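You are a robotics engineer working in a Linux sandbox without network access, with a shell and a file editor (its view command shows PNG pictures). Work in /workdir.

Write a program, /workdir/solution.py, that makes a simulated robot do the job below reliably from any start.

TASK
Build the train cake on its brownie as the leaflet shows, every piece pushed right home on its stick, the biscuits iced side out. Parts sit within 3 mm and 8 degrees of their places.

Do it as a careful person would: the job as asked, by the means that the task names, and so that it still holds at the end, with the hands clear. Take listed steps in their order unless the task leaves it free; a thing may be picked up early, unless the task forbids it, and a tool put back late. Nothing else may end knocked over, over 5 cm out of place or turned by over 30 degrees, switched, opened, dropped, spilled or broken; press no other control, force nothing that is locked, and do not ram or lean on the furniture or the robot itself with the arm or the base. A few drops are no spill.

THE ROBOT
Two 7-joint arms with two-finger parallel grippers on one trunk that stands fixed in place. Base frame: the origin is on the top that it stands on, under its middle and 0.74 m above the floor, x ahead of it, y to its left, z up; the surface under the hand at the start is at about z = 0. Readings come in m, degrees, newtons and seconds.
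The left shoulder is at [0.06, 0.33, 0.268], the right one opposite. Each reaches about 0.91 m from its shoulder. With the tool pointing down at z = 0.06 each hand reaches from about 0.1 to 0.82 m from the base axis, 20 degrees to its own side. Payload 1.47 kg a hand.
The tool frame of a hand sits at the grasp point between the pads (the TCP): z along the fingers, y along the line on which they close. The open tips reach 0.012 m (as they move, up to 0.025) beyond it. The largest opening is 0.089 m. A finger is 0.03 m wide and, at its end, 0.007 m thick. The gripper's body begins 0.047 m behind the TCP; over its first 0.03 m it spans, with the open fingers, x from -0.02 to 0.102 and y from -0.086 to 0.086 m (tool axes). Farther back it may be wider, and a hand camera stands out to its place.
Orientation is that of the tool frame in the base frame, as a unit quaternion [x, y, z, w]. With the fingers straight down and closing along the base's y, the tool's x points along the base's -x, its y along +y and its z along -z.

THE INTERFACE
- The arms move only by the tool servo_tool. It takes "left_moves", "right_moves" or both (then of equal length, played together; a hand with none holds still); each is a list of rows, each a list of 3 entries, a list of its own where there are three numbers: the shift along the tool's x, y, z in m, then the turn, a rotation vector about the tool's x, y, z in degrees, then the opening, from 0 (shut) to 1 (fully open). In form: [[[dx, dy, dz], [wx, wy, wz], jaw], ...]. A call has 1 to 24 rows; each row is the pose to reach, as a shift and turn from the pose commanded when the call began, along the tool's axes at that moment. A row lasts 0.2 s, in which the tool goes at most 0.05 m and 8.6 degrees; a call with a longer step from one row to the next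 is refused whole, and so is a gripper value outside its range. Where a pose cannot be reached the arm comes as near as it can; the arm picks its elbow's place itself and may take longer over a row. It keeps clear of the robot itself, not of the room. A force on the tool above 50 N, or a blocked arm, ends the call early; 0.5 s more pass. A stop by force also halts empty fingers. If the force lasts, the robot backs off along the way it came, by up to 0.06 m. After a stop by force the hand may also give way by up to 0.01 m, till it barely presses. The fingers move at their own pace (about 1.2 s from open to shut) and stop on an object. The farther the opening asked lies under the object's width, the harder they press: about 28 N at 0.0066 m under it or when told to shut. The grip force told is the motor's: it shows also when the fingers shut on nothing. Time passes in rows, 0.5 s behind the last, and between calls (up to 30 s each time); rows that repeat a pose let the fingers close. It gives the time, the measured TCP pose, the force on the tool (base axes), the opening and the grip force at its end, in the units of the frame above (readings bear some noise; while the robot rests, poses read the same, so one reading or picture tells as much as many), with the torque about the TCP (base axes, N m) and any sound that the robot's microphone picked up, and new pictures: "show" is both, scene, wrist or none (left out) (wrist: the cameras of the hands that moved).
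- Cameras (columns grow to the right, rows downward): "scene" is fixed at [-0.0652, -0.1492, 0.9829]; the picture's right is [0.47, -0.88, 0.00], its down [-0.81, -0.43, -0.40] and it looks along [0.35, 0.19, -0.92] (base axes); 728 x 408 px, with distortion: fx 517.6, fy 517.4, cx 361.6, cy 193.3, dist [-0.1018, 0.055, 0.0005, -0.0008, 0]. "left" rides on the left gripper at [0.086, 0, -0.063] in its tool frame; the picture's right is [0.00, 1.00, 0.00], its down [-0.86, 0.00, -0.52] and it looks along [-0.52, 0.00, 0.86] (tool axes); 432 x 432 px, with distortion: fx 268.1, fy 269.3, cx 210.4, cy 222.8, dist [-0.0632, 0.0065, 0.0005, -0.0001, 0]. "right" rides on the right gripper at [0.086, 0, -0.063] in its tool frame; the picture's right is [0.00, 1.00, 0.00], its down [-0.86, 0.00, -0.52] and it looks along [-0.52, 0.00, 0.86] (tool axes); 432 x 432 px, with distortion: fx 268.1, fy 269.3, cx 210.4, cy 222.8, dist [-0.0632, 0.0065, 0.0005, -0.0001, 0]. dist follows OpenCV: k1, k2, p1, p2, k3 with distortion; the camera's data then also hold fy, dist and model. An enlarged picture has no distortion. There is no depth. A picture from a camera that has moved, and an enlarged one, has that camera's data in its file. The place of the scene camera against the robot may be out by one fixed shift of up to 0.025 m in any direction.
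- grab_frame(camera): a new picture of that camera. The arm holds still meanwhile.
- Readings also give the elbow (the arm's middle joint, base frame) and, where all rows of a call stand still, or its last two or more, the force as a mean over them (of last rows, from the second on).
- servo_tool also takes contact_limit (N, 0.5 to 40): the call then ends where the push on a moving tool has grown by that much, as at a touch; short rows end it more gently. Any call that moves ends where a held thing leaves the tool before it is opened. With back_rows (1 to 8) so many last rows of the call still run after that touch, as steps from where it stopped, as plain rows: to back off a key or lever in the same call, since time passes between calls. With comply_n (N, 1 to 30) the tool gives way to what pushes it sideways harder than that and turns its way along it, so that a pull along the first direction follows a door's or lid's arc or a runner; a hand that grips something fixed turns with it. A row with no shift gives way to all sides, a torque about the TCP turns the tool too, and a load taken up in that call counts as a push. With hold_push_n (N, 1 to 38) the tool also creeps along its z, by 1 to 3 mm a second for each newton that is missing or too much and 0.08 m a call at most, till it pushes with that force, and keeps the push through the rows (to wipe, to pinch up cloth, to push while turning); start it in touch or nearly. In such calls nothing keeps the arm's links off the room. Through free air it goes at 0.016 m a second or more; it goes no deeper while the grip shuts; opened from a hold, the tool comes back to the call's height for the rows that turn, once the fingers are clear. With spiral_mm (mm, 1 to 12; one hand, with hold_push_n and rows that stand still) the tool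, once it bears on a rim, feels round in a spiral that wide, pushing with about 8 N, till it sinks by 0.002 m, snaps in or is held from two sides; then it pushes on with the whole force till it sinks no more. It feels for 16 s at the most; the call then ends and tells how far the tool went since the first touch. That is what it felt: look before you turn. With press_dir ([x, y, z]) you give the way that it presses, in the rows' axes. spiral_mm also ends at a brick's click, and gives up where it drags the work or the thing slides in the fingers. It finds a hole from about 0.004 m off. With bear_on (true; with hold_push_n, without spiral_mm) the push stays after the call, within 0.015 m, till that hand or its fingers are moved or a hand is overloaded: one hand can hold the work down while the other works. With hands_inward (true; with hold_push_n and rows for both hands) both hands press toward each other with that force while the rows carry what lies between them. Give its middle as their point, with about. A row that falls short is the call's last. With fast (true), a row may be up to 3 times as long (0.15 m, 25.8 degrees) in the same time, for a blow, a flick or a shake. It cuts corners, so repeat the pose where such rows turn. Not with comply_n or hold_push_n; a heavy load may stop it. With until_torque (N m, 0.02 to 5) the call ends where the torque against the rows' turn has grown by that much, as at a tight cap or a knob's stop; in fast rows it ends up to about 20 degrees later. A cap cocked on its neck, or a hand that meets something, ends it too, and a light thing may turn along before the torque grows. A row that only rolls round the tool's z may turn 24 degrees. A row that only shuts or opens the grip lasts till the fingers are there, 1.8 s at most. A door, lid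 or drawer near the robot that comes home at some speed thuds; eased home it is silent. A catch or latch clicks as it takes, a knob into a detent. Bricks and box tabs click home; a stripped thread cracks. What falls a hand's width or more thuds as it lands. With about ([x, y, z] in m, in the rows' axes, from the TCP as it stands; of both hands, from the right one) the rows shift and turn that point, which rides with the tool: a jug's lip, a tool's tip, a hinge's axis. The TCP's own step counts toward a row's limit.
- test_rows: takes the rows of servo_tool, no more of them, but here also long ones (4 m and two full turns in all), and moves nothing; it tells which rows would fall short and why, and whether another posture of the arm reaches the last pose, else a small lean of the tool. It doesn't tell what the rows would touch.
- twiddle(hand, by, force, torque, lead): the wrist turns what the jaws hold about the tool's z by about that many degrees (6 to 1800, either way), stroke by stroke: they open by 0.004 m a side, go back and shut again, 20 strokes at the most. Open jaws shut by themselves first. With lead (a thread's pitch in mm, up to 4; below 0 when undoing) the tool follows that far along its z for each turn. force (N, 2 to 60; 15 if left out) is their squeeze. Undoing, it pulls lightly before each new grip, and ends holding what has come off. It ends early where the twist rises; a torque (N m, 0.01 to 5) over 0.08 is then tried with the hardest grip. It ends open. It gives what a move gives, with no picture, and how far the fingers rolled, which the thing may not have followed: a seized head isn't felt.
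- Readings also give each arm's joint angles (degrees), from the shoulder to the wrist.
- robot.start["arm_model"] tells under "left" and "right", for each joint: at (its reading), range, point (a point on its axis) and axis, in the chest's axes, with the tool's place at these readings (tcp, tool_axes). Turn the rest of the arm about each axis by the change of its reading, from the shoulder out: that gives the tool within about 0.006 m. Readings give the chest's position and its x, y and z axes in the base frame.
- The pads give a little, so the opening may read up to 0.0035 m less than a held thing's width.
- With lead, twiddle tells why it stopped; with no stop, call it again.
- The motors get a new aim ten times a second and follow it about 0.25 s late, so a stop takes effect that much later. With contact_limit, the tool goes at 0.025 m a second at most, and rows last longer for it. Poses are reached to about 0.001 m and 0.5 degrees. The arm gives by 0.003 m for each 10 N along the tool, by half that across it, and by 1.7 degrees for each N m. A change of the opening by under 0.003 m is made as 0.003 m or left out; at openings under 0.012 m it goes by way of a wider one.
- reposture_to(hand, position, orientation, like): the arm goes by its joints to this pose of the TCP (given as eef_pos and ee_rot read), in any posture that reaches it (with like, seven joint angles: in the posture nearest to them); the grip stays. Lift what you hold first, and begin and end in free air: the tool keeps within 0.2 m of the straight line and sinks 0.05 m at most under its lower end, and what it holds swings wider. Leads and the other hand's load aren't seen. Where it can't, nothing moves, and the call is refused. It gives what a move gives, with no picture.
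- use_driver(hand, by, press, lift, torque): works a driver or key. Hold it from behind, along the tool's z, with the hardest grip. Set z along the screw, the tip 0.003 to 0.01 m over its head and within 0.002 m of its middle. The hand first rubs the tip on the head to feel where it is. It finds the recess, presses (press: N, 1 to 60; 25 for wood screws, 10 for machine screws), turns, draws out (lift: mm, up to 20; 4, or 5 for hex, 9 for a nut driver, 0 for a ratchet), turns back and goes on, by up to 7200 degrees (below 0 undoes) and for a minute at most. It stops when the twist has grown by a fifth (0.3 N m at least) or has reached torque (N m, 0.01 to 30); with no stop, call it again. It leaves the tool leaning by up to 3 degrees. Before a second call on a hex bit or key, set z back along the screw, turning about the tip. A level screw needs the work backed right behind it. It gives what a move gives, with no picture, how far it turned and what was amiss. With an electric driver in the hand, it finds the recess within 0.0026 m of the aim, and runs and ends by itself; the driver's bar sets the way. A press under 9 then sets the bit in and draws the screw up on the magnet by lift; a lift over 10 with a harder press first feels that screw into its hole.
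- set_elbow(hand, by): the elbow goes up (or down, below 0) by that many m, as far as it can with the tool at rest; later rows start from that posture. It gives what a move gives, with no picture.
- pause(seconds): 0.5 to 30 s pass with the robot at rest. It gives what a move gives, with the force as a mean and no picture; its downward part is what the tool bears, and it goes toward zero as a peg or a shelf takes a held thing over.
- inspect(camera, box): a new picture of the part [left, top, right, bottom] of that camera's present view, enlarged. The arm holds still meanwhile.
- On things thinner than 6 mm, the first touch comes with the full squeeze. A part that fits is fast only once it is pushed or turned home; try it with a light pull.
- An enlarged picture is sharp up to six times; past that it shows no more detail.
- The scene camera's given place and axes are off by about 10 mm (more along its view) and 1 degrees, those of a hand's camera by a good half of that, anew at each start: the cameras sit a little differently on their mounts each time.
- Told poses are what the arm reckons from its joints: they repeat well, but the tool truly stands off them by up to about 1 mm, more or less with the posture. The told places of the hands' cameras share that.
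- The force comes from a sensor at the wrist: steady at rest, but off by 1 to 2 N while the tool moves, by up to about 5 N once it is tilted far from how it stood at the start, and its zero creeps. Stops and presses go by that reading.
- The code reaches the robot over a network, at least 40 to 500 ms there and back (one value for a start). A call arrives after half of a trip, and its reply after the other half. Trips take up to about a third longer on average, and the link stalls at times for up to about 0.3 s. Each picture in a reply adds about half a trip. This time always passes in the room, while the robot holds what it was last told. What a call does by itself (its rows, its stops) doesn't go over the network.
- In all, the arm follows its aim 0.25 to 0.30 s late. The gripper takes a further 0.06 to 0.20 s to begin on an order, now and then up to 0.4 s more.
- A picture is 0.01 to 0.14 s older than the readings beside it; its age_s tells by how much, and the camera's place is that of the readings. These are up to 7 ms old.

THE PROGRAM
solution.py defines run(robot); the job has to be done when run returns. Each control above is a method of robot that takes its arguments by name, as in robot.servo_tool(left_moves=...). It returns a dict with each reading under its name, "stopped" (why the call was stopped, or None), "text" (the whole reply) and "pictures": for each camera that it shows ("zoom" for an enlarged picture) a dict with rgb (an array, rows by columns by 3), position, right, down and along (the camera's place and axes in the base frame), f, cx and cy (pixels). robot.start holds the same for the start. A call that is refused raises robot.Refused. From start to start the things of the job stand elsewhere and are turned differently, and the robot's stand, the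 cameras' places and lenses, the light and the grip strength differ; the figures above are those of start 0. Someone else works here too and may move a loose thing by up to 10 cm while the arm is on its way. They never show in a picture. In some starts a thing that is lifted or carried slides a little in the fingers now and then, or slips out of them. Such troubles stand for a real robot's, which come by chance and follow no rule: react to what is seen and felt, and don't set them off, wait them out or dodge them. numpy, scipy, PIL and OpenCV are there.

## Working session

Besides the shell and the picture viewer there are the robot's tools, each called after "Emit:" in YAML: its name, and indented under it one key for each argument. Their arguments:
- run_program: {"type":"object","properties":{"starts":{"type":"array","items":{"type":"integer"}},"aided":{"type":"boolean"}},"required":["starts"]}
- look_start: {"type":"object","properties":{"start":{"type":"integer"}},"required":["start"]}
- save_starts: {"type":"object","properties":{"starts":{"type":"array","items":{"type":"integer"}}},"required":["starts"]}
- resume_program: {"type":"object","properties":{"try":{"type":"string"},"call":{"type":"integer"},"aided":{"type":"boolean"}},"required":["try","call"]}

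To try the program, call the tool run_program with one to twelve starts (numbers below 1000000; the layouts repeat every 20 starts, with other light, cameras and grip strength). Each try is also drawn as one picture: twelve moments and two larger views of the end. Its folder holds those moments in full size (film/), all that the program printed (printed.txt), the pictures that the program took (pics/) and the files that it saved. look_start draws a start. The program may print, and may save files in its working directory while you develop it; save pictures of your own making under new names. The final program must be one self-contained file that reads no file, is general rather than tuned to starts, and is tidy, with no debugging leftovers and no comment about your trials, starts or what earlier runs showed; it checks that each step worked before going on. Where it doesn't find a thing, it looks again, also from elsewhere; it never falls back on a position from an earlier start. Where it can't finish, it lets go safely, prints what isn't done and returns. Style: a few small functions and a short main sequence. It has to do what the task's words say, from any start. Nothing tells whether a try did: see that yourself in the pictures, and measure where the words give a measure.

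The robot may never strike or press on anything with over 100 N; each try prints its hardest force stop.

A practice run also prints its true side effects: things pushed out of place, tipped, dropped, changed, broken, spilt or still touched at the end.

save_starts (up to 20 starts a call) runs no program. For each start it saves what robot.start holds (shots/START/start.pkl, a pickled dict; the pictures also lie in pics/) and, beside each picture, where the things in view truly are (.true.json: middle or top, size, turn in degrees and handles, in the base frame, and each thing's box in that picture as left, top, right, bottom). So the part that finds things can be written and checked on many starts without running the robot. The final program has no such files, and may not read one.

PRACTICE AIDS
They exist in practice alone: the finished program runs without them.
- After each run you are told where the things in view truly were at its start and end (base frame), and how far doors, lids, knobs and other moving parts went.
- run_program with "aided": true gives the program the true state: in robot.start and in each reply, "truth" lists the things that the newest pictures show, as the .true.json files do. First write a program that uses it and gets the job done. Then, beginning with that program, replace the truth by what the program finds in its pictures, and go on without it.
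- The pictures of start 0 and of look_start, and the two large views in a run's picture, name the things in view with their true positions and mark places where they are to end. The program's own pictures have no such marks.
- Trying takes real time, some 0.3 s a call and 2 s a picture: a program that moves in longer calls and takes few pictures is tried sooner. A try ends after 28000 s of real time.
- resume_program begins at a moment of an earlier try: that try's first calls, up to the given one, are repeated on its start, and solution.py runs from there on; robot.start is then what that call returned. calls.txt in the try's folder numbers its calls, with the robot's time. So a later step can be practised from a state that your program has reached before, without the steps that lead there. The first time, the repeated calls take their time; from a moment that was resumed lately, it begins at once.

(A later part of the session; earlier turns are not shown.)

Emit:
run_program:
  starts: [48,54,60,67,70,76,58,72,73,75]

```text
start 48: the program ran to its end; ended at 273 s after 157 calls; force stops 0; side effects: none; picture: runs/049_start48/film.png
truly, at the start (base frame, m): brownie chassis middle [0.256, -0.084, 0.069], turned -91.0 degrees; small biscuit wheel middle [0.186, 0.076, 0.037], turned -86.0 degrees; large biscuit wheel middle [0.181, 0.16, 0.043], turned -86.0 degrees; ring sweet middle [0.176, 0.24, 0.035], turned -86.0 degrees; small biscuit wheel middle [0.208, -0.234, 0.037], turned -94.0 degrees; large biscuit wheel middle [0.202, -0.319, 0.043], turned -94.0 degrees; swiss roll boiler middle [0.311, 0.065, 0.033], turned 85.0 degrees; chocolate biscuit middle [0.272, -0.404, 0.04], turned -94.0 degrees; cake cab middle [0.303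, -0.229, 0.042], turned -119.0 degrees; chocolate roof middle [0.347, -0.334, 0.019], turned -4.0 degrees; wafer funnel middle [0.294, 0.213, 0.019], turned 97.0 degrees; gumdrop dome middle [0.351, -0.415, 0.032], turned -94.0 degrees; train cake leaflet middle [0.534, -0.082, 0.133], turned -91.0 degrees; second train cake board middle [0.282, -0.325, 0.016], turned -94.0 degrees; first train cake board middle [0.26, 0.165, 0.016], turned -86.0 degrees
truly, at the end (base frame, m): brownie chassis middle [0.256, -0.084, 0.069], turned -91.0 degrees; small biscuit wheel middle [0.186, 0.076, 0.037], turned -86.0 degrees; large biscuit wheel middle [0.181, 0.16, 0.043], turned -86.0 degrees; ring sweet middle [0.176, 0.24, 0.035], turned -86.0 degrees; small biscuit wheel middle [0.208, -0.234, 0.037], turned -94.0 degrees; large biscuit wheel middle [0.202, -0.319, 0.043], turned -94.0 degrees; ring sweet middle [0.197, -0.399, 0.035], turned -94.0 degrees; swiss roll boiler middle [0.311, 0.065, 0.033], turned 86.0 degrees; chocolate biscuit middle [0.272, -0.404, 0.04], turned -94.0 degrees; cake cab middle [0.302, -0.228, 0.042], turned -119.0 degrees; chocolate roof middle [0.347, -0.334, 0.019], turned -4.0 degrees; wafer funnel middle [0.294, 0.213, 0.019], turned 97.0 degrees; gumdrop dome middle [0.351, -0.414, 0.032], turned -94.0 degrees; first train cake board middle [0.26, 0.165, 0.016], turned -86.0 degrees; train cake leaflet middle [0.534, -0.082, 0.133], turned -91.0 degrees; second train cake board middle [0.282, -0.325, 0.016], turned -94.0 degrees

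start 54: the program ran to its end; ended at 323 s after 160 calls; force stops 0; side effects: none; picture: runs/049_start54/film.png
truly, at the start (base frame, m): brownie chassis middle [0.27, 0.025, 0.069], turned -90.0 degrees; small biscuit wheel middle [0.199, 0.185, 0.037], turned -94.0 degrees; large biscuit wheel middle [0.204, 0.269, 0.043], turned -94.0 degrees; ring sweet middle [0.209, 0.349, 0.035], turned -94.0 degrees; small biscuit wheel middle [0.199, -0.134, 0.037], turned -91.0 degrees; large biscuit wheel middle [0.198, -0.219, 0.043], turned -91.0 degrees; ring sweet middle [0.197, -0.299, 0.035], turned -91.0 degrees; swiss roll boiler middle [0.362, 0.151, 0.033], turned 84.0 degrees; chocolate biscuit middle [0.272, -0.3, 0.04], turned -91.0 degrees; cake cab middle [0.36, -0.176, 0.042], turned -88.0 degrees; chocolate roof middle [0.26, -0.117, 0.019], turned 95.0 degrees; wafer funnel middle [0.276, 0.265, 0.019], turned 172.0 degrees; gumdrop dome middle [0.388, -0.215, 0.019], turned 1.0 degrees; train cake leaflet middle [0.547, -0.004, 0.133], turned -89.0 degrees; second train cake board middle [0.278, -0.22, 0.016], turned -91.0 degrees; first train cake board middle [0.284, 0.264, 0.016], turned -94.0 degrees
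truly, at the end (base frame, m): brownie chassis middle [0.27, 0.025, 0.069], turned -90.0 degrees; small biscuit wheel middle [0.199, 0.185, 0.037], turned -94.0 degrees; large biscuit wheel middle [0.204, 0.269, 0.043], turned -94.0 degrees; ring sweet middle [0.209, 0.349, 0.035], turned -94.0 degrees; small biscuit wheel middle [0.199, -0.134, 0.037], turned -91.0 degrees; large biscuit wheel middle [0.198, -0.219, 0.043], turned -91.0 degrees; ring sweet middle [0.197, -0.299, 0.035], turned -91.0 degrees; swiss roll boiler middle [0.362, 0.152, 0.033], turned 84.0 degrees; chocolate biscuit middle [0.272, -0.3, 0.04], turned -91.0 degrees; cake cab middle [0.359, -0.176, 0.042], turned -88.0 degrees; chocolate roof middle [0.26, -0.117, 0.019], turned 95.0 degrees; wafer funnel middle [0.276, 0.265, 0.019], turned 172.0 degrees; gumdrop dome middle [0.389, -0.213, 0.02], turned 2.0 degrees; first train cake board middle [0.284, 0.264, 0.016], turned -94.0 degrees; train cake leaflet middle [0.547, -0.004, 0.133], turned -89.0 degrees; second train cake board middle [0.278, -0.22, 0.016], turned -91.0 degrees

start 60: the program ran to its end; ended at 326 s after 161 calls; force stops 0; side effects: none; picture: runs/049_start60/film.png
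truly, at the start (base frame, m): brownie chassis middle [0.253, 0.019, 0.069], turned -89.0 degrees; small biscuit wheel middle [0.208, 0.186, 0.037], turned -94.0 degrees; large biscuit wheel middle [0.214, 0.27, 0.043], turned -94.0 degrees; ring sweet middle [0.219, 0.35, 0.035], turned -94.0 degrees; small biscuit wheel middle [0.195, -0.133, 0.037], turned -92.0 degrees; large biscuit wheel middle [0.192, -0.218, 0.043], turned -92.0 degrees; swiss roll boiler middle [0.277, 0.355, 0.033], turned -10.0 degrees; chocolate biscuit middle [0.264, -0.301, 0.04], turned -92.0 degrees; cake cab middle [0.313, -0.115, 0.042], turned 125.0 degrees; chocolate roof middle [0.377, -0.226, 0.019], turned 58.0 degrees; wafer funnel middle [0.26, 0.228, 0.019], turned 11.0 degrees; gumdrop dome middle [0.375, -0.309, 0.028], turned 13.0 degrees; train cake leaflet middle [0.539, -0.007, 0.133], turned -90.0 degrees; second train cake board middle [0.272, -0.221, 0.016], turned -92.0 degrees; first train cake board middle [0.293, 0.265, 0.016], turned -94.0 degrees
truly, at the end (base frame, m): brownie chassis middle [0.253, 0.019, 0.069], turned -89.0 degrees; small biscuit wheel middle [0.208, 0.185, 0.037], turned -94.0 degrees; large biscuit wheel middle [0.213, 0.27, 0.043], turned -94.0 degrees; ring sweet middle [0.219, 0.35, 0.035], turned -94.0 degrees; small biscuit wheel middle [0.195, -0.133, 0.037], turned -92.0 degrees; large biscuit wheel middle [0.192, -0.218, 0.043], turned -92.0 degrees; swiss roll boiler middle [0.277, 0.355, 0.033], turned -10.0 degrees; chocolate biscuit middle [0.264, -0.301, 0.04], turned -92.0 degrees; cake cab middle [0.313, -0.116, 0.042], turned 125.0 degrees; chocolate roof middle [0.377, -0.226, 0.019], turned 58.0 degrees; wafer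 funnel middle [0.26, 0.228, 0.019], turned 11.0 degrees; gumdrop dome middle [0.375, -0.309, 0.028], turned 13.0 degrees; first train cake board middle [0.293, 0.265, 0.016], turned -94.0 degrees; train cake leaflet middle [0.539, -0.007, 0.133], turned -90.0 degrees

start 67: the program ran to its end; ended at 300 s after 159 calls; force stops 0; side effects: none; picture: runs/049_start67/film.png
truly, at the start (base frame, m): brownie chassis middle [0.318, 0.064, 0.069], turned -91.0 degrees; small biscuit wheel middle [0.231, 0.234, 0.037], turned -92.0 degrees; large biscuit wheel middle [0.233, 0.319, 0.043], turned -92.0 degrees; ring sweet middle [0.236, 0.399, 0.035], turned -92.0 degrees; small biscuit wheel middle [0.247, -0.098, 0.037], turned -90.0 degrees; large biscuit wheel middle [0.248, -0.183, 0.043], turned -90.0 degrees; ring sweet middle [0.248, -0.263, 0.035], turned -90.0 degrees; swiss roll boiler middle [0.389, 0.266, 0.033], turned -22.0 degrees; chocolate biscuit middle [0.323, -0.262, 0.04], turned -90.0 degrees; cake cab middle [0.313, -0.186, 0.042], turned -59.0 degrees; chocolate roof middle [0.311, -0.072, 0.019], turned 97.0 degrees; wafer funnel middle [0.469, 0.454, 0.03], turned 165.0 degrees; gumdrop dome middle [0.424, -0.225, 0.028], turned 129.0 degrees; second train cake board middle [0.328, -0.182, 0.016], turned -90.0 degrees; train cake leaflet middle [0.593, 0.092, 0.133], turned -88.0 degrees; first train cake board middle [0.313, 0.317, 0.016], turned -92.0 degrees
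truly, at the end (base frame, m): brownie chassis middle [0.318, 0.064, 0.069], turned -91.0 degrees; small biscuit wheel middle [0.23, 0.234, 0.037], turned -92.0 degrees; large biscuit wheel middle [0.233, 0.319, 0.043], turned -92.0 degrees; ring sweet middle [0.236, 0.399, 0.035], turned -92.0 degrees; small biscuit wheel middle [0.247, -0.098, 0.037], turned -90.0 degrees; large biscuit wheel middle [0.247, -0.183, 0.043], turned -90.0 degrees; ring sweet middle [0.248, -0.263, 0.035], turned -90.0 degrees; swiss roll boiler middle [0.389, 0.266, 0.033], turned -22.0 degrees; chocolate biscuit middle [0.323, -0.263, 0.04], turned -90.0 degrees; cake cab middle [0.312, -0.187, 0.042], turned -59.0 degrees; chocolate roof middle [0.311, -0.073, 0.019], turned 97.0 degrees; wafer funnel middle [0.469, 0.454, 0.03], turned 165.0 degrees; gumdrop dome middle [0.424, -0.225, 0.028], turned 129.0 degrees; first train cake board middle [0.313, 0.317, 0.016], turned -92.0 degrees; train cake leaflet middle [0.593, 0.092, 0.133], turned -88.0 degrees

start 70: the program ran to its end; ended at 259 s after 156 calls; force stops 0; side effects: none; picture: runs/049_start70/film.png
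truly, at the start (base frame, m): brownie chassis middle [0.32, -0.087, 0.069], turned -92.0 degrees; small biscuit wheel middle [0.255, 0.083, 0.037], turned -95.0 degrees; large biscuit wheel middle [0.262, 0.168, 0.043], turned -95.0 degrees; ring sweet middle [0.268, 0.248, 0.035], turned -95.0 degrees; small biscuit wheel middle [0.23, -0.243, 0.037], turned -87.0 degrees; large biscuit wheel middle [0.235, -0.328, 0.043], turned -87.0 degrees; ring sweet middle [0.239, -0.408, 0.035], turned -87.0 degrees; swiss roll boiler middle [0.38, 0.131, 0.033], turned 71.0 degrees; chocolate biscuit middle [0.314, -0.404, 0.04], turned -87.0 degrees; cake cab middle [0.345, -0.246, 0.042], turned 42.0 degrees; chocolate roof middle [0.38, -0.325, 0.019], turned 3.0 degrees; gumdrop dome middle [0.311, -0.341, 0.028], turned 125.0 degrees; train cake leaflet middle [0.587, -0.113, 0.133], turned -88.0 degrees; second train cake board middle [0.315, -0.323, 0.016], turned -87.0 degrees; first train cake board middle [0.342, 0.162, 0.016], turned -95.0 degrees
truly, at the end (base frame, m): brownie chassis middle [0.32, -0.087, 0.069], turned -92.0 degrees; small biscuit wheel middle [0.255, 0.083, 0.037], turned -95.0 degrees; large biscuit wheel middle [0.262, 0.168, 0.043], turned -95.0 degrees; ring sweet middle [0.268, 0.248, 0.035], turned -95.0 degrees; small biscuit wheel middle [0.23, -0.243, 0.037], turned -87.0 degrees; large biscuit wheel middle [0.235, -0.328, 0.043], turned -87.0 degrees; ring sweet middle [0.239, -0.408, 0.035], turned -87.0 degrees; swiss roll boiler middle [0.381, 0.131, 0.033], turned 71.0 degrees; chocolate biscuit middle [0.314, -0.404, 0.04], turned -87.0 degrees; cake cab middle [0.346, -0.245, 0.042], turned 42.0 degrees; chocolate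 roof middle [0.38, -0.325, 0.019], turned 3.0 degrees; wafer funnel middle [0.415, 0.209, 0.019], turned -85.0 degrees; gumdrop dome middle [0.311, -0.341, 0.028], turned 125.0 degrees; first train cake board middle [0.342, 0.162, 0.016], turned -95.0 degrees; train cake leaflet middle [0.587, -0.113, 0.133], turned -88.0 degrees; second train cake board middle [0.315, -0.323, 0.016], turned -87.0 degrees

start 76: the program ran to its end; ended at 281 s after 158 calls; force stops 0; side effects: none; picture: runs/049_start76/film.png
truly, at the start (base frame, m): brownie chassis middle [0.271, -0.018, 0.069], turned -86.0 degrees; small biscuit wheel middle [0.209, 0.131, 0.037], turned -85.0 degrees; large biscuit wheel middle [0.202, 0.216, 0.043], turned -85.0 degrees; ring sweet middle [0.195, 0.295, 0.035], turned -85.0 degrees; small biscuit wheel middle [0.202, -0.177, 0.037], turned -96.0 degrees; large biscuit wheel middle [0.193, -0.262, 0.043], turned -96.0 degrees; swiss roll boiler middle [0.367, 0.144, 0.033], turned -9.0 degrees; chocolate biscuit middle [0.259, -0.349, 0.04], turned -96.0 degrees; cake cab middle [0.351, -0.171, 0.042], turned 79.0 degrees; chocolate roof middle [0.337, -0.282, 0.019], turned -6.0 degrees; wafer funnel middle [0.289, 0.239, 0.019], turned -115.0 degrees; gumdrop dome middle [0.264, -0.196, 0.028], turned -62.0 degrees; train cake leaflet middle [0.532, -0.041, 0.133], turned -94.0 degrees; first train cake board middle [0.282, 0.222, 0.016], turned -85.0 degrees; second train cake board middle [0.273, -0.27, 0.016], turned -96.0 degrees
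truly, at the end (base frame, m): brownie chassis middle [0.271, -0.018, 0.069], turned -86.0 degrees; small biscuit wheel middle [0.209, 0.131, 0.037], turned -85.0 degrees; large biscuit wheel middle [0.202, 0.216, 0.043], turned -85.0 degrees; ring sweet middle [0.195, 0.295, 0.035], turned -85.0 degrees; small biscuit wheel middle [0.202, -0.177, 0.037], turned -96.0 degrees; large biscuit wheel middle [0.193, -0.262, 0.043], turned -96.0 degrees; swiss roll boiler middle [0.367, 0.145, 0.033], turned -9.0 degrees; chocolate biscuit middle [0.259, -0.349, 0.04], turned -96.0 degrees; cake cab middle [0.35, -0.172, 0.042], turned 79.0 degrees; chocolate roof middle [0.337, -0.283, 0.019], turned -6.0 degrees; wafer funnel middle [0.289, 0.239, 0.019], turned -115.0 degrees; gumdrop dome middle [0.264, -0.196, 0.028], turned -62.0 degrees; first train cake board middle [0.282, 0.222, 0.016], turned -85.0 degrees; train cake leaflet middle [0.532, -0.041, 0.133], turned -94.0 degrees; second train cake board middle [0.272, -0.271, 0.016], turned -96.0 degrees

start 58: the program ran to its end; ended at 267 s after 159 calls; force stops 0; side effects: none; picture: runs/049_start58/film.png
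truly, at the start (base frame, m): brownie chassis middle [0.335, -0.12, 0.069], turned -86.0 degrees; small biscuit wheel middle [0.245, 0.03, 0.037], turned -90.0 degrees; large biscuit wheel middle [0.245, 0.115, 0.043], turned -90.0 degrees; ring sweet middle [0.245, 0.195, 0.035], turned -90.0 degrees; small biscuit wheel middle [0.25, -0.281, 0.037], turned -86.0 degrees; large biscuit wheel middle [0.257, -0.365, 0.043], turned -86.0 degrees; ring sweet middle [0.262, -0.445, 0.035], turned -86.0 degrees; swiss roll boiler middle [0.391, 0.087, 0.033], turned -109.0 degrees; chocolate biscuit middle [0.337, -0.44, 0.04], turned -86.0 degrees; cake cab middle [0.318, -0.327, 0.042], turned -89.0 degrees; chocolate roof middle [0.405, -0.316, 0.019], turned -67.0 degrees; wafer funnel middle [0.294, 0.216, 0.019], turned 3.0 degrees; gumdrop dome middle [0.405, -0.387, 0.028], turned 155.0 degrees; train cake leaflet middle [0.585, -0.148, 0.133], turned -91.0 degrees; first train cake board middle [0.325, 0.115, 0.016], turned -90.0 degrees; second train cake board middle [0.336, -0.36, 0.016], turned -86.0 degrees
truly, at the end (base frame, m): brownie chassis middle [0.335, -0.12, 0.069], turned -86.0 degrees; small biscuit wheel middle [0.245, 0.03, 0.037], turned -90.0 degrees; large biscuit wheel middle [0.245, 0.115, 0.043], turned -90.0 degrees; ring sweet middle [0.245, 0.195, 0.035], turned -90.0 degrees; small biscuit wheel middle [0.25, -0.281, 0.037], turned -86.0 degrees; large biscuit wheel middle [0.257, -0.365, 0.043], turned -86.0 degrees; ring sweet middle [0.262, -0.445, 0.035], turned -86.0 degrees; swiss roll boiler middle [0.392, 0.086, 0.033], turned -109.0 degrees; chocolate biscuit middle [0.337, -0.44, 0.04], turned -86.0 degrees; cake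 cab middle [0.327, -0.375, 0.042], turned -87.0 degrees; chocolate roof middle [0.405, -0.316, 0.019], turned -67.0 degrees; wafer funnel middle [0.294, 0.216, 0.019], turned 3.0 degrees; gumdrop dome middle [0.405, -0.387, 0.028], turned 155.0 degrees; first train cake board middle [0.325, 0.115, 0.016], turned -90.0 degrees; train cake leaflet middle [0.585, -0.148, 0.133], turned -91.0 degrees; second train cake board middle [0.336, -0.36, 0.016], turned -86.0 degrees

start 72: the program ran to its end; ended at 297 s after 158 calls; force stops 0; side effects: none; picture: runs/049_start72/film.png
truly, at the start (base frame, m): brownie chassis middle [0.276, -0.077, 0.069], turned -102.0 degrees; small biscuit wheel middle [0.195, 0.08, 0.037], turned -90.0 degrees; large biscuit wheel middle [0.195, 0.165, 0.043], turned -90.0 degrees; ring sweet middle [0.195, 0.245, 0.035], turned -90.0 degrees; small biscuit wheel middle [0.197, -0.245, 0.037], turned -91.0 degrees; swiss roll boiler middle [0.378, 0.09, 0.033], turned 98.0 degrees; chocolate biscuit middle [0.27, -0.411, 0.04], turned -91.0 degrees; cake cab middle [0.337, -0.252, 0.042], turned -91.0 degrees; chocolate roof middle [0.381, -0.349, 0.019], turned -3.0 degrees; wafer funnel middle [0.27, 0.148, 0.019], turned 28.0 degrees; gumdrop dome middle [0.27, -0.255, 0.028], turned 173.0 degrees; train cake leaflet middle [0.555, -0.075, 0.133], turned -90.0 degrees; second train cake board middle [0.276, -0.331, 0.016], turned -91.0 degrees; first train cake board middle [0.275, 0.165, 0.016], turned -90.0 degrees
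truly, at the end (base frame, m): brownie chassis middle [0.276, -0.077, 0.069], turned -102.0 degrees; small biscuit wheel middle [0.195, 0.08, 0.037], turned -90.0 degrees; large biscuit wheel middle [0.195, 0.165, 0.043], turned -90.0 degrees; ring sweet middle [0.195, 0.245, 0.035], turned -90.0 degrees; small biscuit wheel middle [0.197, -0.245, 0.037], turned -91.0 degrees; large biscuit wheel middle [0.196, -0.33, 0.043], turned -91.0 degrees; ring sweet middle [0.195, -0.41, 0.035], turned -91.0 degrees; swiss roll boiler middle [0.379, 0.09, 0.033], turned 98.0 degrees; chocolate biscuit middle [0.27, -0.411, 0.04], turned -91.0 degrees; cake cab middle [0.337, -0.252, 0.042], turned -90.0 degrees; chocolate roof middle [0.381, -0.349, 0.019], turned -3.0 degrees; wafer funnel middle [0.27, 0.148, 0.019], turned 28.0 degrees; gumdrop dome middle [0.27, -0.255, 0.028], turned 173.0 degrees; first train cake board middle [0.275, 0.165, 0.016], turned -90.0 degrees; train cake leaflet middle [0.555, -0.075, 0.133], turned -90.0 degrees; second train cake board middle [0.276, -0.331, 0.016], turned -91.0 degrees

start 73: the program ran to its end; ended at 274 s after 159 calls; force stops 0; side effects: none; picture: runs/049_start73/film.png
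truly, at the start (base frame, m): brownie chassis middle [0.262, 0.024, 0.069], turned -92.0 degrees; small biscuit wheel middle [0.184, 0.183, 0.037], turned -93.0 degrees; large biscuit wheel middle [0.188, 0.268, 0.043], turned -93.0 degrees; ring sweet middle [0.191, 0.348, 0.035], turned -93.0 degrees; small biscuit wheel middle [0.207, -0.14, 0.037], turned -86.0 degrees; large biscuit wheel middle [0.212, -0.225, 0.043], turned -86.0 degrees; ring sweet middle [0.217, -0.305, 0.035], turned -86.0 degrees; swiss roll boiler middle [0.292, 0.254, 0.033], turned 91.0 degrees; chocolate biscuit middle [0.292, -0.3, 0.04], turned -86.0 degrees; cake cab middle [0.27, -0.232, 0.042], turned 81.0 degrees; chocolate roof middle [0.345, -0.188, 0.019], turned 102.0 degrees; wafer funnel middle [0.396, 0.35, 0.013], turned -102.0 degrees; gumdrop dome middle [0.328, -0.289, 0.028], turned -10.0 degrees; train cake leaflet middle [0.536, 0.04, 0.133], turned -90.0 degrees; second train cake board middle [0.292, -0.22, 0.016], turned -86.0 degrees; first train cake board middle [0.268, 0.264, 0.016], turned -93.0 degrees
truly, at the end (base frame, m): brownie chassis middle [0.262, 0.024, 0.069], turned -92.0 degrees; small biscuit wheel middle [0.184, 0.183, 0.037], turned -93.0 degrees; large biscuit wheel middle [0.188, 0.268, 0.043], turned -93.0 degrees; ring sweet middle [0.191, 0.348, 0.035], turned -93.0 degrees; small biscuit wheel middle [0.207, -0.14, 0.037], turned -86.0 degrees; large biscuit wheel middle [0.212, -0.225, 0.043], turned -86.0 degrees; ring sweet middle [0.217, -0.305, 0.035], turned -86.0 degrees; swiss roll boiler middle [0.292, 0.254, 0.033], turned 90.0 degrees; chocolate biscuit middle [0.292, -0.3, 0.04], turned -86.0 degrees; cake cab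 middle [0.269, -0.231, 0.042], turned 80.0 degrees; chocolate roof middle [0.345, -0.188, 0.019], turned 102.0 degrees; wafer funnel middle [0.396, 0.35, 0.013], turned -102.0 degrees; gumdrop dome middle [0.328, -0.289, 0.028], turned -10.0 degrees; first train cake board middle [0.268, 0.264, 0.016], turned -93.0 degrees; train cake leaflet middle [0.536, 0.04, 0.133], turned -90.0 degrees

start 75: the program ran to its end; ended at 279 s after 158 calls; force stops 0; side effects: none; picture: runs/049_start75/film.png
truly, at the start (base frame, m): brownie chassis middle [0.255, 0.094, 0.069], turned -88.0 degrees; small biscuit wheel middle [0.195, 0.23, 0.037], turned -90.0 degrees; large biscuit wheel middle [0.195, 0.315, 0.043], turned -90.0 degrees; ring sweet middle [0.195, 0.395, 0.035], turned -90.0 degrees; small biscuit wheel middle [0.201, -0.087, 0.037], turned -86.0 degrees; large biscuit wheel middle [0.207, -0.172, 0.043], turned -86.0 degrees; ring sweet middle [0.213, -0.252, 0.035], turned -86.0 degrees; swiss roll boiler middle [0.286, 0.311, 0.033], turned -87.0 degrees; chocolate biscuit middle [0.288, -0.246, 0.04], turned -86.0 degrees; cake cab middle [0.279, -0.053, 0.042], turned 126.0 degrees; chocolate roof middle [0.382, -0.184, 0.019], turned 24.0 degrees; wafer funnel middle [0.28, 0.379, 0.019], turned 77.0 degrees; gumdrop dome middle [0.272, -0.194, 0.028], turned 82.0 degrees; train cake leaflet middle [0.535, 0.093, 0.133], turned -93.0 degrees; first train cake board middle [0.275, 0.315, 0.016], turned -90.0 degrees; second train cake board middle [0.287, -0.166, 0.016], turned -86.0 degrees
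truly, at the end (base frame, m): brownie chassis middle [0.255, 0.094, 0.069], turned -88.0 degrees; small biscuit wheel middle [0.195, 0.23, 0.037], turned -90.0 degrees; large biscuit wheel middle [0.195, 0.315, 0.043], turned -90.0 degrees; ring sweet middle [0.195, 0.395, 0.035], turned -90.0 degrees; small biscuit wheel middle [0.201, -0.087, 0.037], turned -86.0 degrees; large biscuit wheel middle [0.207, -0.172, 0.043], turned -86.0 degrees; ring sweet middle [0.213, -0.252, 0.035], turned -86.0 degrees; swiss roll boiler middle [0.286, 0.311, 0.033], turned -88.0 degrees; chocolate biscuit middle [0.288, -0.247, 0.04], turned -86.0 degrees; cake cab middle [0.279, -0.052, 0.042], turned 126.0 degrees; chocolate roof middle [0.382, -0.184, 0.019], turned 24.0 degrees; wafer funnel middle [0.28, 0.373, 0.019], turned 91.0 degrees; gumdrop dome middle [0.272, -0.195, 0.028], turned 82.0 degrees; first train cake board middle [0.275, 0.315, 0.016], turned -90.0 degrees; train cake leaflet middle [0.535, 0.093, 0.133], turned -93.0 degrees
```

```bash
cd /workdir && ls && wc -l src/*.py && grep EXP runs/049_start*/log.txt | head -120
```

```text
__pycache__
build.sh
ch.pkl
ch2.pkl
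debug.py
dev.py
dev_collect.py
dg.py
ed.py
eyes.pkl
fc.py
geo.py
gr.py
ih.py
ih2.py
ihall.py
ihl.py
lib0.py
lib1.py
lib2.py
m.py
m2.py
m3.py
m4.py
m5.py
measure.py
mont.py
parts0.py
pics
rp.py
runs
shots
sl.py
solution.py
src
st.py
start0
t1.py
t10.py
t11.py
t12.py
t13.py
t14.py
t15.py
t16.py
t17.py
t18.py
t19.py
t2.py
t20.py
t21.py
t22.py
t23.py
t24.py
t25.py
t26.py
t27.py
t28.py
t29.py
t3.py
t30.py
t31.py
t32.py
t33.py
t34.py
t35.py
t36.py
t37.py
t38.py
t39.py
t3s.py
t4.py
t40.py
t41.py
t42.py
t43.py
t5.py
t6.py
t7.py
t8.py
t9.py
v
x1.py
x2.py
x20.py
x3.py
x4.py
x5.py
x6.py
x_funnel.py
x_g2.py
x_g3.py
x_grip.py
x_stuck.py
xbuild.sh
xlib.py
  169 src/a_geometry.py
  287 src/b_things.py
  306 src/c_vision.py
  181 src/d_arm.py
  225 src/e_scene.py
  130 src/f_plan.py
  410 src/g_job.py
 1708 total
runs/049_start48/log.txt: 273 EXP cab right 1.9s 47.9/6.1 55.3/0.6 40.8/10.7 45.6/1.8 47.9/5.2 46.1/1.7
runs/049_start48/log.txt: 292 EXP cab right 1.2s 46.1/2.9 46.1/2.1 46.1/2.4 46.1/2.2 46.1/1.9 46.1/2.0
runs/049_start48/log.txt: 308 EXP cab right 1.2s 46.1/2.5 46.1/2.3 46.1/2.1 46.1/1.9 46.1/2.0 46.1/2.5
runs/049_start48/log.txt: 324 EXP cab right 1.2s 46.4/2.6 46.1/1.8 46.1/2.0 46.1/2.1 46.1/1.5 46.1/1.4
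runs/049_start48/log.txt: 341 EXP cab right 1.3s 46.4/2.6 46.1/1.8 46.1/2.6 46.1/2.6 46.1/2.2 46.1/2.5
runs/049_start48/log.txt: 382 EXP boiler left 1.3s 48.5/2.7 48.5/3.0 48.5/2.4 48.5/2.5 48.5/2.6 48.5/2.8
runs/049_start48/log.txt: 395 EXP boiler left 1.2s 48.8/3.3 48.8/2.1 48.8/2.9 48.8/2.8 48.8/2.9 48.8/2.9
runs/049_start48/log.txt: 409 EXP boiler left 1.4s 46.1/13.7 49.6/8.4 55.6/0.0 47.9/3.2 47.9/2.6 47.9/2.9
runs/049_start48/log.txt: 423 EXP boiler left 1.2s 48.5/2.7 48.5/3.1 48.5/2.9 48.5/3.0 48.5/3.7 48.5/2.6
runs/049_start48/log.txt: 438 EXP boiler left 1.8s 47.6/3.3 47.9/3.8 47.9/3.1 47.9/3.5 47.6/3.0 47.6/2.9
runs/049_start54/log.txt: 258 EXP cab right 2.4s 46.8/6.8 46.5/2.7 46.5/2.6 46.5/2.5 46.5/2.1 46.5/2.2
runs/049_start54/log.txt: 278 EXP cab right 1.6s 46.5/1.7 46.5/2.5 46.5/3.1 46.5/3.0 46.5/3.2 46.5/1.9
runs/049_start54/log.txt: 298 EXP cab right 1.8s 46.5/2.1 46.5/2.8 46.5/2.4 46.5/2.8 46.5/2.6 46.5/2.3
runs/049_start54/log.txt: 320 EXP cab right 1.6s 45.9/2.9 45.9/2.2 45.9/2.6 45.9/2.0 45.9/2.3 45.9/2.6
runs/049_start54/log.txt: 340 EXP cab right 1.5s 45.9/2.7 45.9/2.8 45.9/2.7 45.9/3.2 45.9/2.9 45.9/2.4
runs/049_start54/log.txt: 390 EXP boiler left 1.5s 48.0/2.3 48.0/2.6 48.0/2.2 48.0/2.2 48.0/2.2 48.0/2.3
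runs/049_start54/log.txt: 406 EXP boiler left 1.5s 48.0/2.4 48.0/2.6 48.0/2.6 48.0/2.3 48.0/2.5 48.0/2.2
runs/049_start54/log.txt: 422 EXP boiler left 1.7s 46.5/3.4 46.5/3.9 46.5/3.7 46.5/4.0 46.5/3.5 46.5/3.9
runs/049_start54/log.txt: 438 EXP boiler left 1.7s 48.0/1.7 48.4/2.6 48.4/2.9 48.4/2.7 48.4/2.6 48.4/2.4
runs/049_start54/log.txt: 455 EXP boiler left 1.7s 48.0/2.1 48.0/2.4 48.0/2.6 48.0/2.2 48.0/2.2 48.0/2.5
runs/049_start58/log.txt: 229 EXP cab right 1.5s 46.0/0.1 46.0/0.1 46.0/0.1 46.0/0.0 46.0/0.1 46.0/0.1
runs/049_start58/log.txt: 235 EXP cab right 1.2s 46.0/0.1 46.0/0.0 46.0/0.1 46.0/0.0 46.0/0.0 46.0/0.0
runs/049_start58/log.txt: 242 EXP cab right 1.2s 46.0/0.1 46.0/0.1 46.0/0.0 46.0/0.1 46.0/0.1 46.0/0.1
runs/049_start58/log.txt: 248 EXP cab right 1.2s 46.0/0.0 46.0/0.1 46.0/0.1 46.0/0.0 46.0/0.1 46.0/0.1
runs/049_start58/log.txt: 254 EXP cab right 1.5s 46.0/0.1 46.0/0.1 46.0/0.1 46.0/0.0 46.0/0.1 46.0/0.0
runs/049_start58/log.txt: 291 EXP boiler left 1.5s 48.0/2.0 48.0/2.4 48.0/2.2 48.0/2.2 48.0/2.0 48.0/1.8
runs/049_start58/log.txt: 303 EXP boiler left 1.2s 48.4/2.1 48.4/1.7 48.4/1.5 48.4/1.2 48.4/1.9 48.4/1.4
runs/049_start58/log.txt: 316 EXP boiler left 1.2s 48.0/1.4 48.0/2.3 48.0/2.3 48.0/2.3 48.0/2.1 48.0/2.2
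runs/049_start58/log.txt: 329 EXP boiler left 1.2s 47.6/2.4 48.0/2.2 48.0/2.2 48.0/2.2 48.0/2.2 48.0/2.6
runs/049_start58/log.txt: 342 EXP boiler left 1.2s 48.4/2.2 47.6/2.7 48.8/3.1 48.0/1.3 48.0/1.4 48.0/2.0
runs/049_start60/log.txt: 244 EXP cab right 1.7s 44.4/3.9 44.4/3.8 44.4/3.2 44.4/3.2 44.4/3.2 44.4/3.1
runs/049_start60/log.txt: 263 EXP cab right 1.5s 46.5/2.1 46.5/2.3 46.5/1.9 46.5/2.6 46.5/2.0 46.5/2.0
runs/049_start60/log.txt: 283 EXP cab right 1.5s 45.8/2.9 45.8/2.4 45.8/2.6 45.8/2.3 45.8/2.5 45.8/2.2
runs/049_start60/log.txt: 304 EXP cab right 1.5s 45.8/2.6 45.8/2.5 45.8/3.0 45.8/2.6 45.8/2.4 45.8/2.6
runs/049_start60/log.txt: 325 EXP cab right 1.7s 45.8/2.3 45.8/2.5 45.8/2.7 45.8/2.6 45.8/3.1 45.8/2.7
runs/049_start60/log.txt: 372 EXP boiler left 1.7s 47.9/2.7 47.9/1.9 47.9/2.6 47.9/2.2 47.9/2.1 47.9/2.0
runs/049_start60/log.txt: 389 EXP boiler left 1.8s 45.5/4.0 45.5/3.8 45.5/3.8 45.5/3.9 45.5/3.9 45.5/4.1
runs/049_start60/log.txt: 405 EXP boiler left 1.8s 46.5/4.0 46.5/3.2 46.5/3.9 46.5/3.4 46.5/3.7 46.5/3.3
runs/049_start60/log.txt: 420 EXP boiler left 1.5s 48.3/2.4 48.3/2.6 48.3/2.7 48.3/2.4 48.3/1.8 48.3/2.3
runs/049_start60/log.txt: 437 EXP boiler left 1.7s 47.9/2.2 47.9/2.0 47.9/2.4 47.9/2.2 47.9/2.3 47.9/1.7
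runs/049_start67/log.txt: 232 EXP cab right 1.6s 44.1/4.4 44.1/4.5 44.1/4.4 44.1/3.9 44.1/4.2 44.1/4.4
runs/049_start67/log.txt: 250 EXP cab right 1.8s 46.5/3.0 46.5/3.2 46.5/3.1 46.5/3.2 46.5/3.3 46.5/2.8
runs/049_start67/log.txt: 267 EXP cab right 1.6s 46.5/3.1 46.5/3.6 46.5/2.6 46.5/2.9 46.5/2.9 46.5/2.9
runs/049_start67/log.txt: 284 EXP cab right 1.6s 44.1/4.5 44.1/4.1 44.1/4.4 44.1/3.9 44.1/4.3 44.1/4.4
runs/049_start67/log.txt: 303 EXP cab right 1.6s 44.8/4.1 44.8/4.7 44.8/4.6 44.8/4.1 44.8/4.5 44.8/4.4
runs/049_start67/log.txt: 349 EXP boiler left 1.4s 47.9/2.7 47.9/1.9 47.9/2.8 47.9/2.1 47.9/2.5 47.9/1.5
runs/049_start67/log.txt: 365 EXP boiler left 1.6s 46.5/3.3 46.5/4.0 46.5/3.6 46.5/3.6 46.5/3.7 46.5/3.5
runs/049_start67/log.txt: 380 EXP boiler left 1.6s 45.8/3.2 45.8/4.0 45.8/3.5 45.8/3.7 45.8/3.5 45.8/3.4
runs/049_start67/log.txt: 396 EXP boiler left 2.0s 47.9/1.6 47.9/2.2 47.9/2.2 47.9/2.3 47.9/2.6 47.9/2.3
runs/049_start67/log.txt: 410 EXP boiler left 1.6s 47.6/2.6 47.9/2.0 47.9/2.3 47.9/2.6 47.9/2.1 47.9/2.1
runs/049_start70/log.txt: 215 EXP cab right 1.4s 46.8/2.1 46.4/1.9 46.4/2.1 46.4/2.5 46.4/1.6 46.4/1.4
runs/049_start70/log.txt: 233 EXP cab right 1.4s 46.4/2.6 46.4/2.4 46.4/2.5 46.4/2.1 46.4/1.9 46.4/2.5
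runs/049_start70/log.txt: 251 EXP cab right 1.3s 46.1/2.2 46.1/3.1 46.4/2.3 46.1/2.6 46.1/2.8 46.1/2.4
runs/049_start70/log.txt: 267 EXP cab right 1.2s 46.1/3.0 46.1/2.4 46.1/2.4 46.1/3.0 46.1/2.2 46.1/2.1
runs/049_start70/log.txt: 283 EXP cab right 1.5s 45.2/6.8 46.8/3.8 46.4/1.9 46.4/2.6 46.4/2.1 46.4/1.8
runs/049_start70/log.txt: 321 EXP boiler left 1.2s 48.1/2.6 48.1/2.7 48.1/2.3 48.1/1.8 48.1/1.9 48.1/1.9
runs/049_start70/log.txt: 333 EXP boiler left 1.2s 48.4/2.0 48.1/1.6 48.1/1.9 48.1/1.6 48.1/1.8 48.1/1.7
runs/049_start70/log.txt: 347 EXP boiler left 1.6s 48.1/2.1 48.1/1.7 48.1/2.2 48.1/2.0 48.1/2.3 48.1/2.5
runs/049_start70/log.txt: 361 EXP boiler left 2.0s 48.4/1.9 48.4/1.8 48.4/1.4 48.4/1.2 48.4/1.7 48.4/1.4
runs/049_start70/log.txt: 374 EXP boiler left 1.2s 48.1/2.5 48.1/2.4 48.1/2.5 48.1/2.3 48.1/2.3 48.1/2.1
runs/049_start72/log.txt: 244 EXP cab right 1.6s 44.4/5.3 44.4/5.7 44.4/5.7 44.4/5.3 44.4/5.3 44.4/5.2
runs/049_start72/log.txt: 261 EXP cab right 1.5s 46.4/3.6 46.8/3.6 46.8/3.6 46.8/3.9 46.8/3.8 46.8/3.5
runs/049_start72/log.txt: 280 EXP cab right 2.3s 46.8/4.4 45.2/2.6 45.2/2.6 45.2/2.3 45.2/2.8 45.2/2.8
runs/049_start72/log.txt: 297 EXP cab right 1.5s 46.0/1.5 46.0/2.5 46.0/2.7 46.0/2.0 46.0/2.0 46.0/2.2
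runs/049_start72/log.txt: 316 EXP cab right 1.6s 46.0/2.1 46.0/2.8 46.0/2.2 46.0/2.7 46.0/2.4 46.0/2.3
runs/049_start72/log.txt: 362 EXP boiler left 1.6s 48.0/2.8 48.4/3.1 48.4/3.1 48.4/3.4 48.4/3.4 48.4/2.8
runs/049_start72/log.txt: 376 EXP boiler left 1.6s 48.4/2.5 48.4/3.2 48.4/3.1 48.4/3.1 48.4/2.7 48.4/2.9
runs/049_start72/log.txt: 391 EXP boiler left 1.5s 48.4/2.5 48.4/2.5 48.4/2.5 48.4/2.6 48.4/2.3 48.4/2.9
runs/049_start72/log.txt: 405 EXP boiler left 1.4s 48.0/2.0 48.4/2.0 48.4/2.4 48.4/2.1 48.4/2.1 48.0/3.2
runs/049_start72/log.txt: 420 EXP boiler left 1.6s 48.0/2.4 48.0/2.6 48.4/3.0 48.0/2.4 48.0/2.5 48.0/3.2
runs/049_start73/log.txt: 239 EXP cab right 1.9s 54.7/0.1 46.2/2.0 46.2/1.9 46.2/1.9 46.2/1.8 46.2/2.2
runs/049_start73/log.txt: 255 EXP cab right 1.3s 46.2/2.6 46.2/2.6 46.2/2.5 46.2/2.7 46.2/3.0 46.2/2.1
runs/049_start73/log.txt: 270 EXP cab right 1.3s 46.2/2.6 46.2/2.1 46.2/2.5 46.2/2.4 46.2/2.5 46.2/2.4
runs/049_start73/log.txt: 286 EXP cab right 1.3s 46.2/2.8 46.2/2.4 46.2/2.4 46.2/2.5 46.2/2.2 46.2/2.1
runs/049_start73/log.txt: 302 EXP cab right 1.3s 45.9/2.9 45.9/2.6 45.9/1.8 45.9/2.6 45.9/2.6 45.9/2.4
runs/049_start73/log.txt: 343 EXP boiler left 1.2s 47.9/2.9 47.9/2.7 47.9/2.7 47.9/3.0 47.9/2.7 47.9/2.5
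runs/049_start73/log.txt: 357 EXP boiler left 1.3s 47.9/2.7 47.9/2.5 47.9/2.4 47.9/3.0 47.9/2.6 47.9/2.4
runs/049_start73/log.txt: 370 EXP boiler left 1.8s 56.1/0.7 46.2/0.2 48.3/2.5 48.3/2.4 48.3/1.7 48.3/2.4
runs/049_start73/log.txt: 384 EXP boiler left 1.4s 47.9/2.4 47.9/2.4 47.9/2.6 47.9/2.0 47.9/2.7 47.9/2.2
runs/049_start73/log.txt: 398 EXP boiler left 1.3s 47.9/2.7 47.9/2.4 47.9/2.7 47.9/2.7 47.9/2.4 47.9/2.6
runs/049_start75/log.txt: 231 EXP cab right 1.9s 46.5/3.0 46.5/2.3 46.5/2.0 46.5/1.6 46.5/1.5 46.5/2.1
runs/049_start75/log.txt: 248 EXP cab right 1.5s 46.5/2.9 46.5/2.5 46.5/3.0 46.5/3.0 46.5/2.9 46.5/2.8
runs/049_start75/log.txt: 264 EXP cab right 1.5s 46.5/2.3 46.5/2.6 46.5/2.7 46.5/2.7 46.5/2.4 46.5/3.1
runs/049_start75/log.txt: 280 EXP cab right 1.2s 45.9/2.2 46.5/2.4 46.5/2.2 46.5/2.5 46.5/2.5 46.5/2.2
runs/049_start75/log.txt: 297 EXP cab right 1.5s 45.9/2.6 45.9/2.3 46.5/2.2 46.5/2.5 46.5/2.4 46.5/2.1
runs/049_start75/log.txt: 342 EXP boiler left 1.5s 48.0/1.4 48.0/1.7 48.0/2.4 48.0/2.2 48.0/1.7 48.0/2.6
runs/049_start75/log.txt: 358 EXP boiler left 2.1s 51.9/6.8 48.3/1.7 48.0/1.5 48.0/1.3 48.0/1.7 48.0/1.9
runs/049_start75/log.txt: 374 EXP boiler left 1.5s 48.0/1.7 48.0/2.4 48.0/1.7 48.0/2.9 48.0/2.2 48.0/2.1
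runs/049_start75/log.txt: 389 EXP boiler left 1.9s 48.0/2.9 48.0/1.8 48.0/1.9 48.0/2.0 48.0/2.1 48.0/1.6
runs/049_start75/log.txt: 404 EXP boiler left 1.3s 47.7/2.1 48.0/2.0 48.0/1.8 48.0/1.9 48.0/2.0 48.0/1.9
runs/049_start76/log.txt: 241 EXP cab right 1.8s 45.9/3.5 45.9/3.4 45.9/3.0 45.9/3.3 45.9/3.8 45.9/3.2
runs/049_start76/log.txt: 259 EXP cab right 1.9s 45.9/2.9 45.9/3.0 45.9/3.7 45.9/3.0 45.9/3.3 45.9/3.3
runs/049_start76/log.txt: 277 EXP cab right 1.3s 46.5/3.2 46.5/3.0 46.5/2.9 46.5/3.5 46.5/3.2 46.5/2.7
runs/049_start76/log.txt: 295 EXP cab right 1.5s 46.5/3.1 46.5/2.9 46.5/3.5 46.5/2.9 46.5/2.8 46.5/2.7
runs/049_start76/log.txt: 313 EXP cab right 1.3s 46.5/2.8 46.5/2.7 46.5/3.6 46.5/3.4 46.5/2.6 46.5/2.8
runs/049_start76/log.txt: 354 EXP boiler left 1.3s 48.0/2.2 48.0/3.4 48.3/2.7 48.3/2.9 48.3/3.5 48.3/3.0
runs/049_start76/log.txt: 368 EXP boiler left 1.3s 48.3/3.1 48.0/2.6 48.0/3.2 48.0/2.0 48.0/2.5 48.0/3.0
runs/049_start76/log.txt: 383 EXP boiler left 1.5s 48.0/2.4 48.0/3.0 48.3/2.9 48.3/2.9 48.3/3.0 48.3/2.8
runs/049_start76/log.txt: 396 EXP boiler left 1.3s 48.0/2.3 48.0/2.7 48.0/2.4 48.3/2.4 48.3/2.3 48.0/2.9
runs/049_start76/log.txt: 410 EXP boiler left 1.3s 48.0/2.9 48.3/3.1 48.3/3.4 48.3/3.4 48.3/3.1 48.3/3.1
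```

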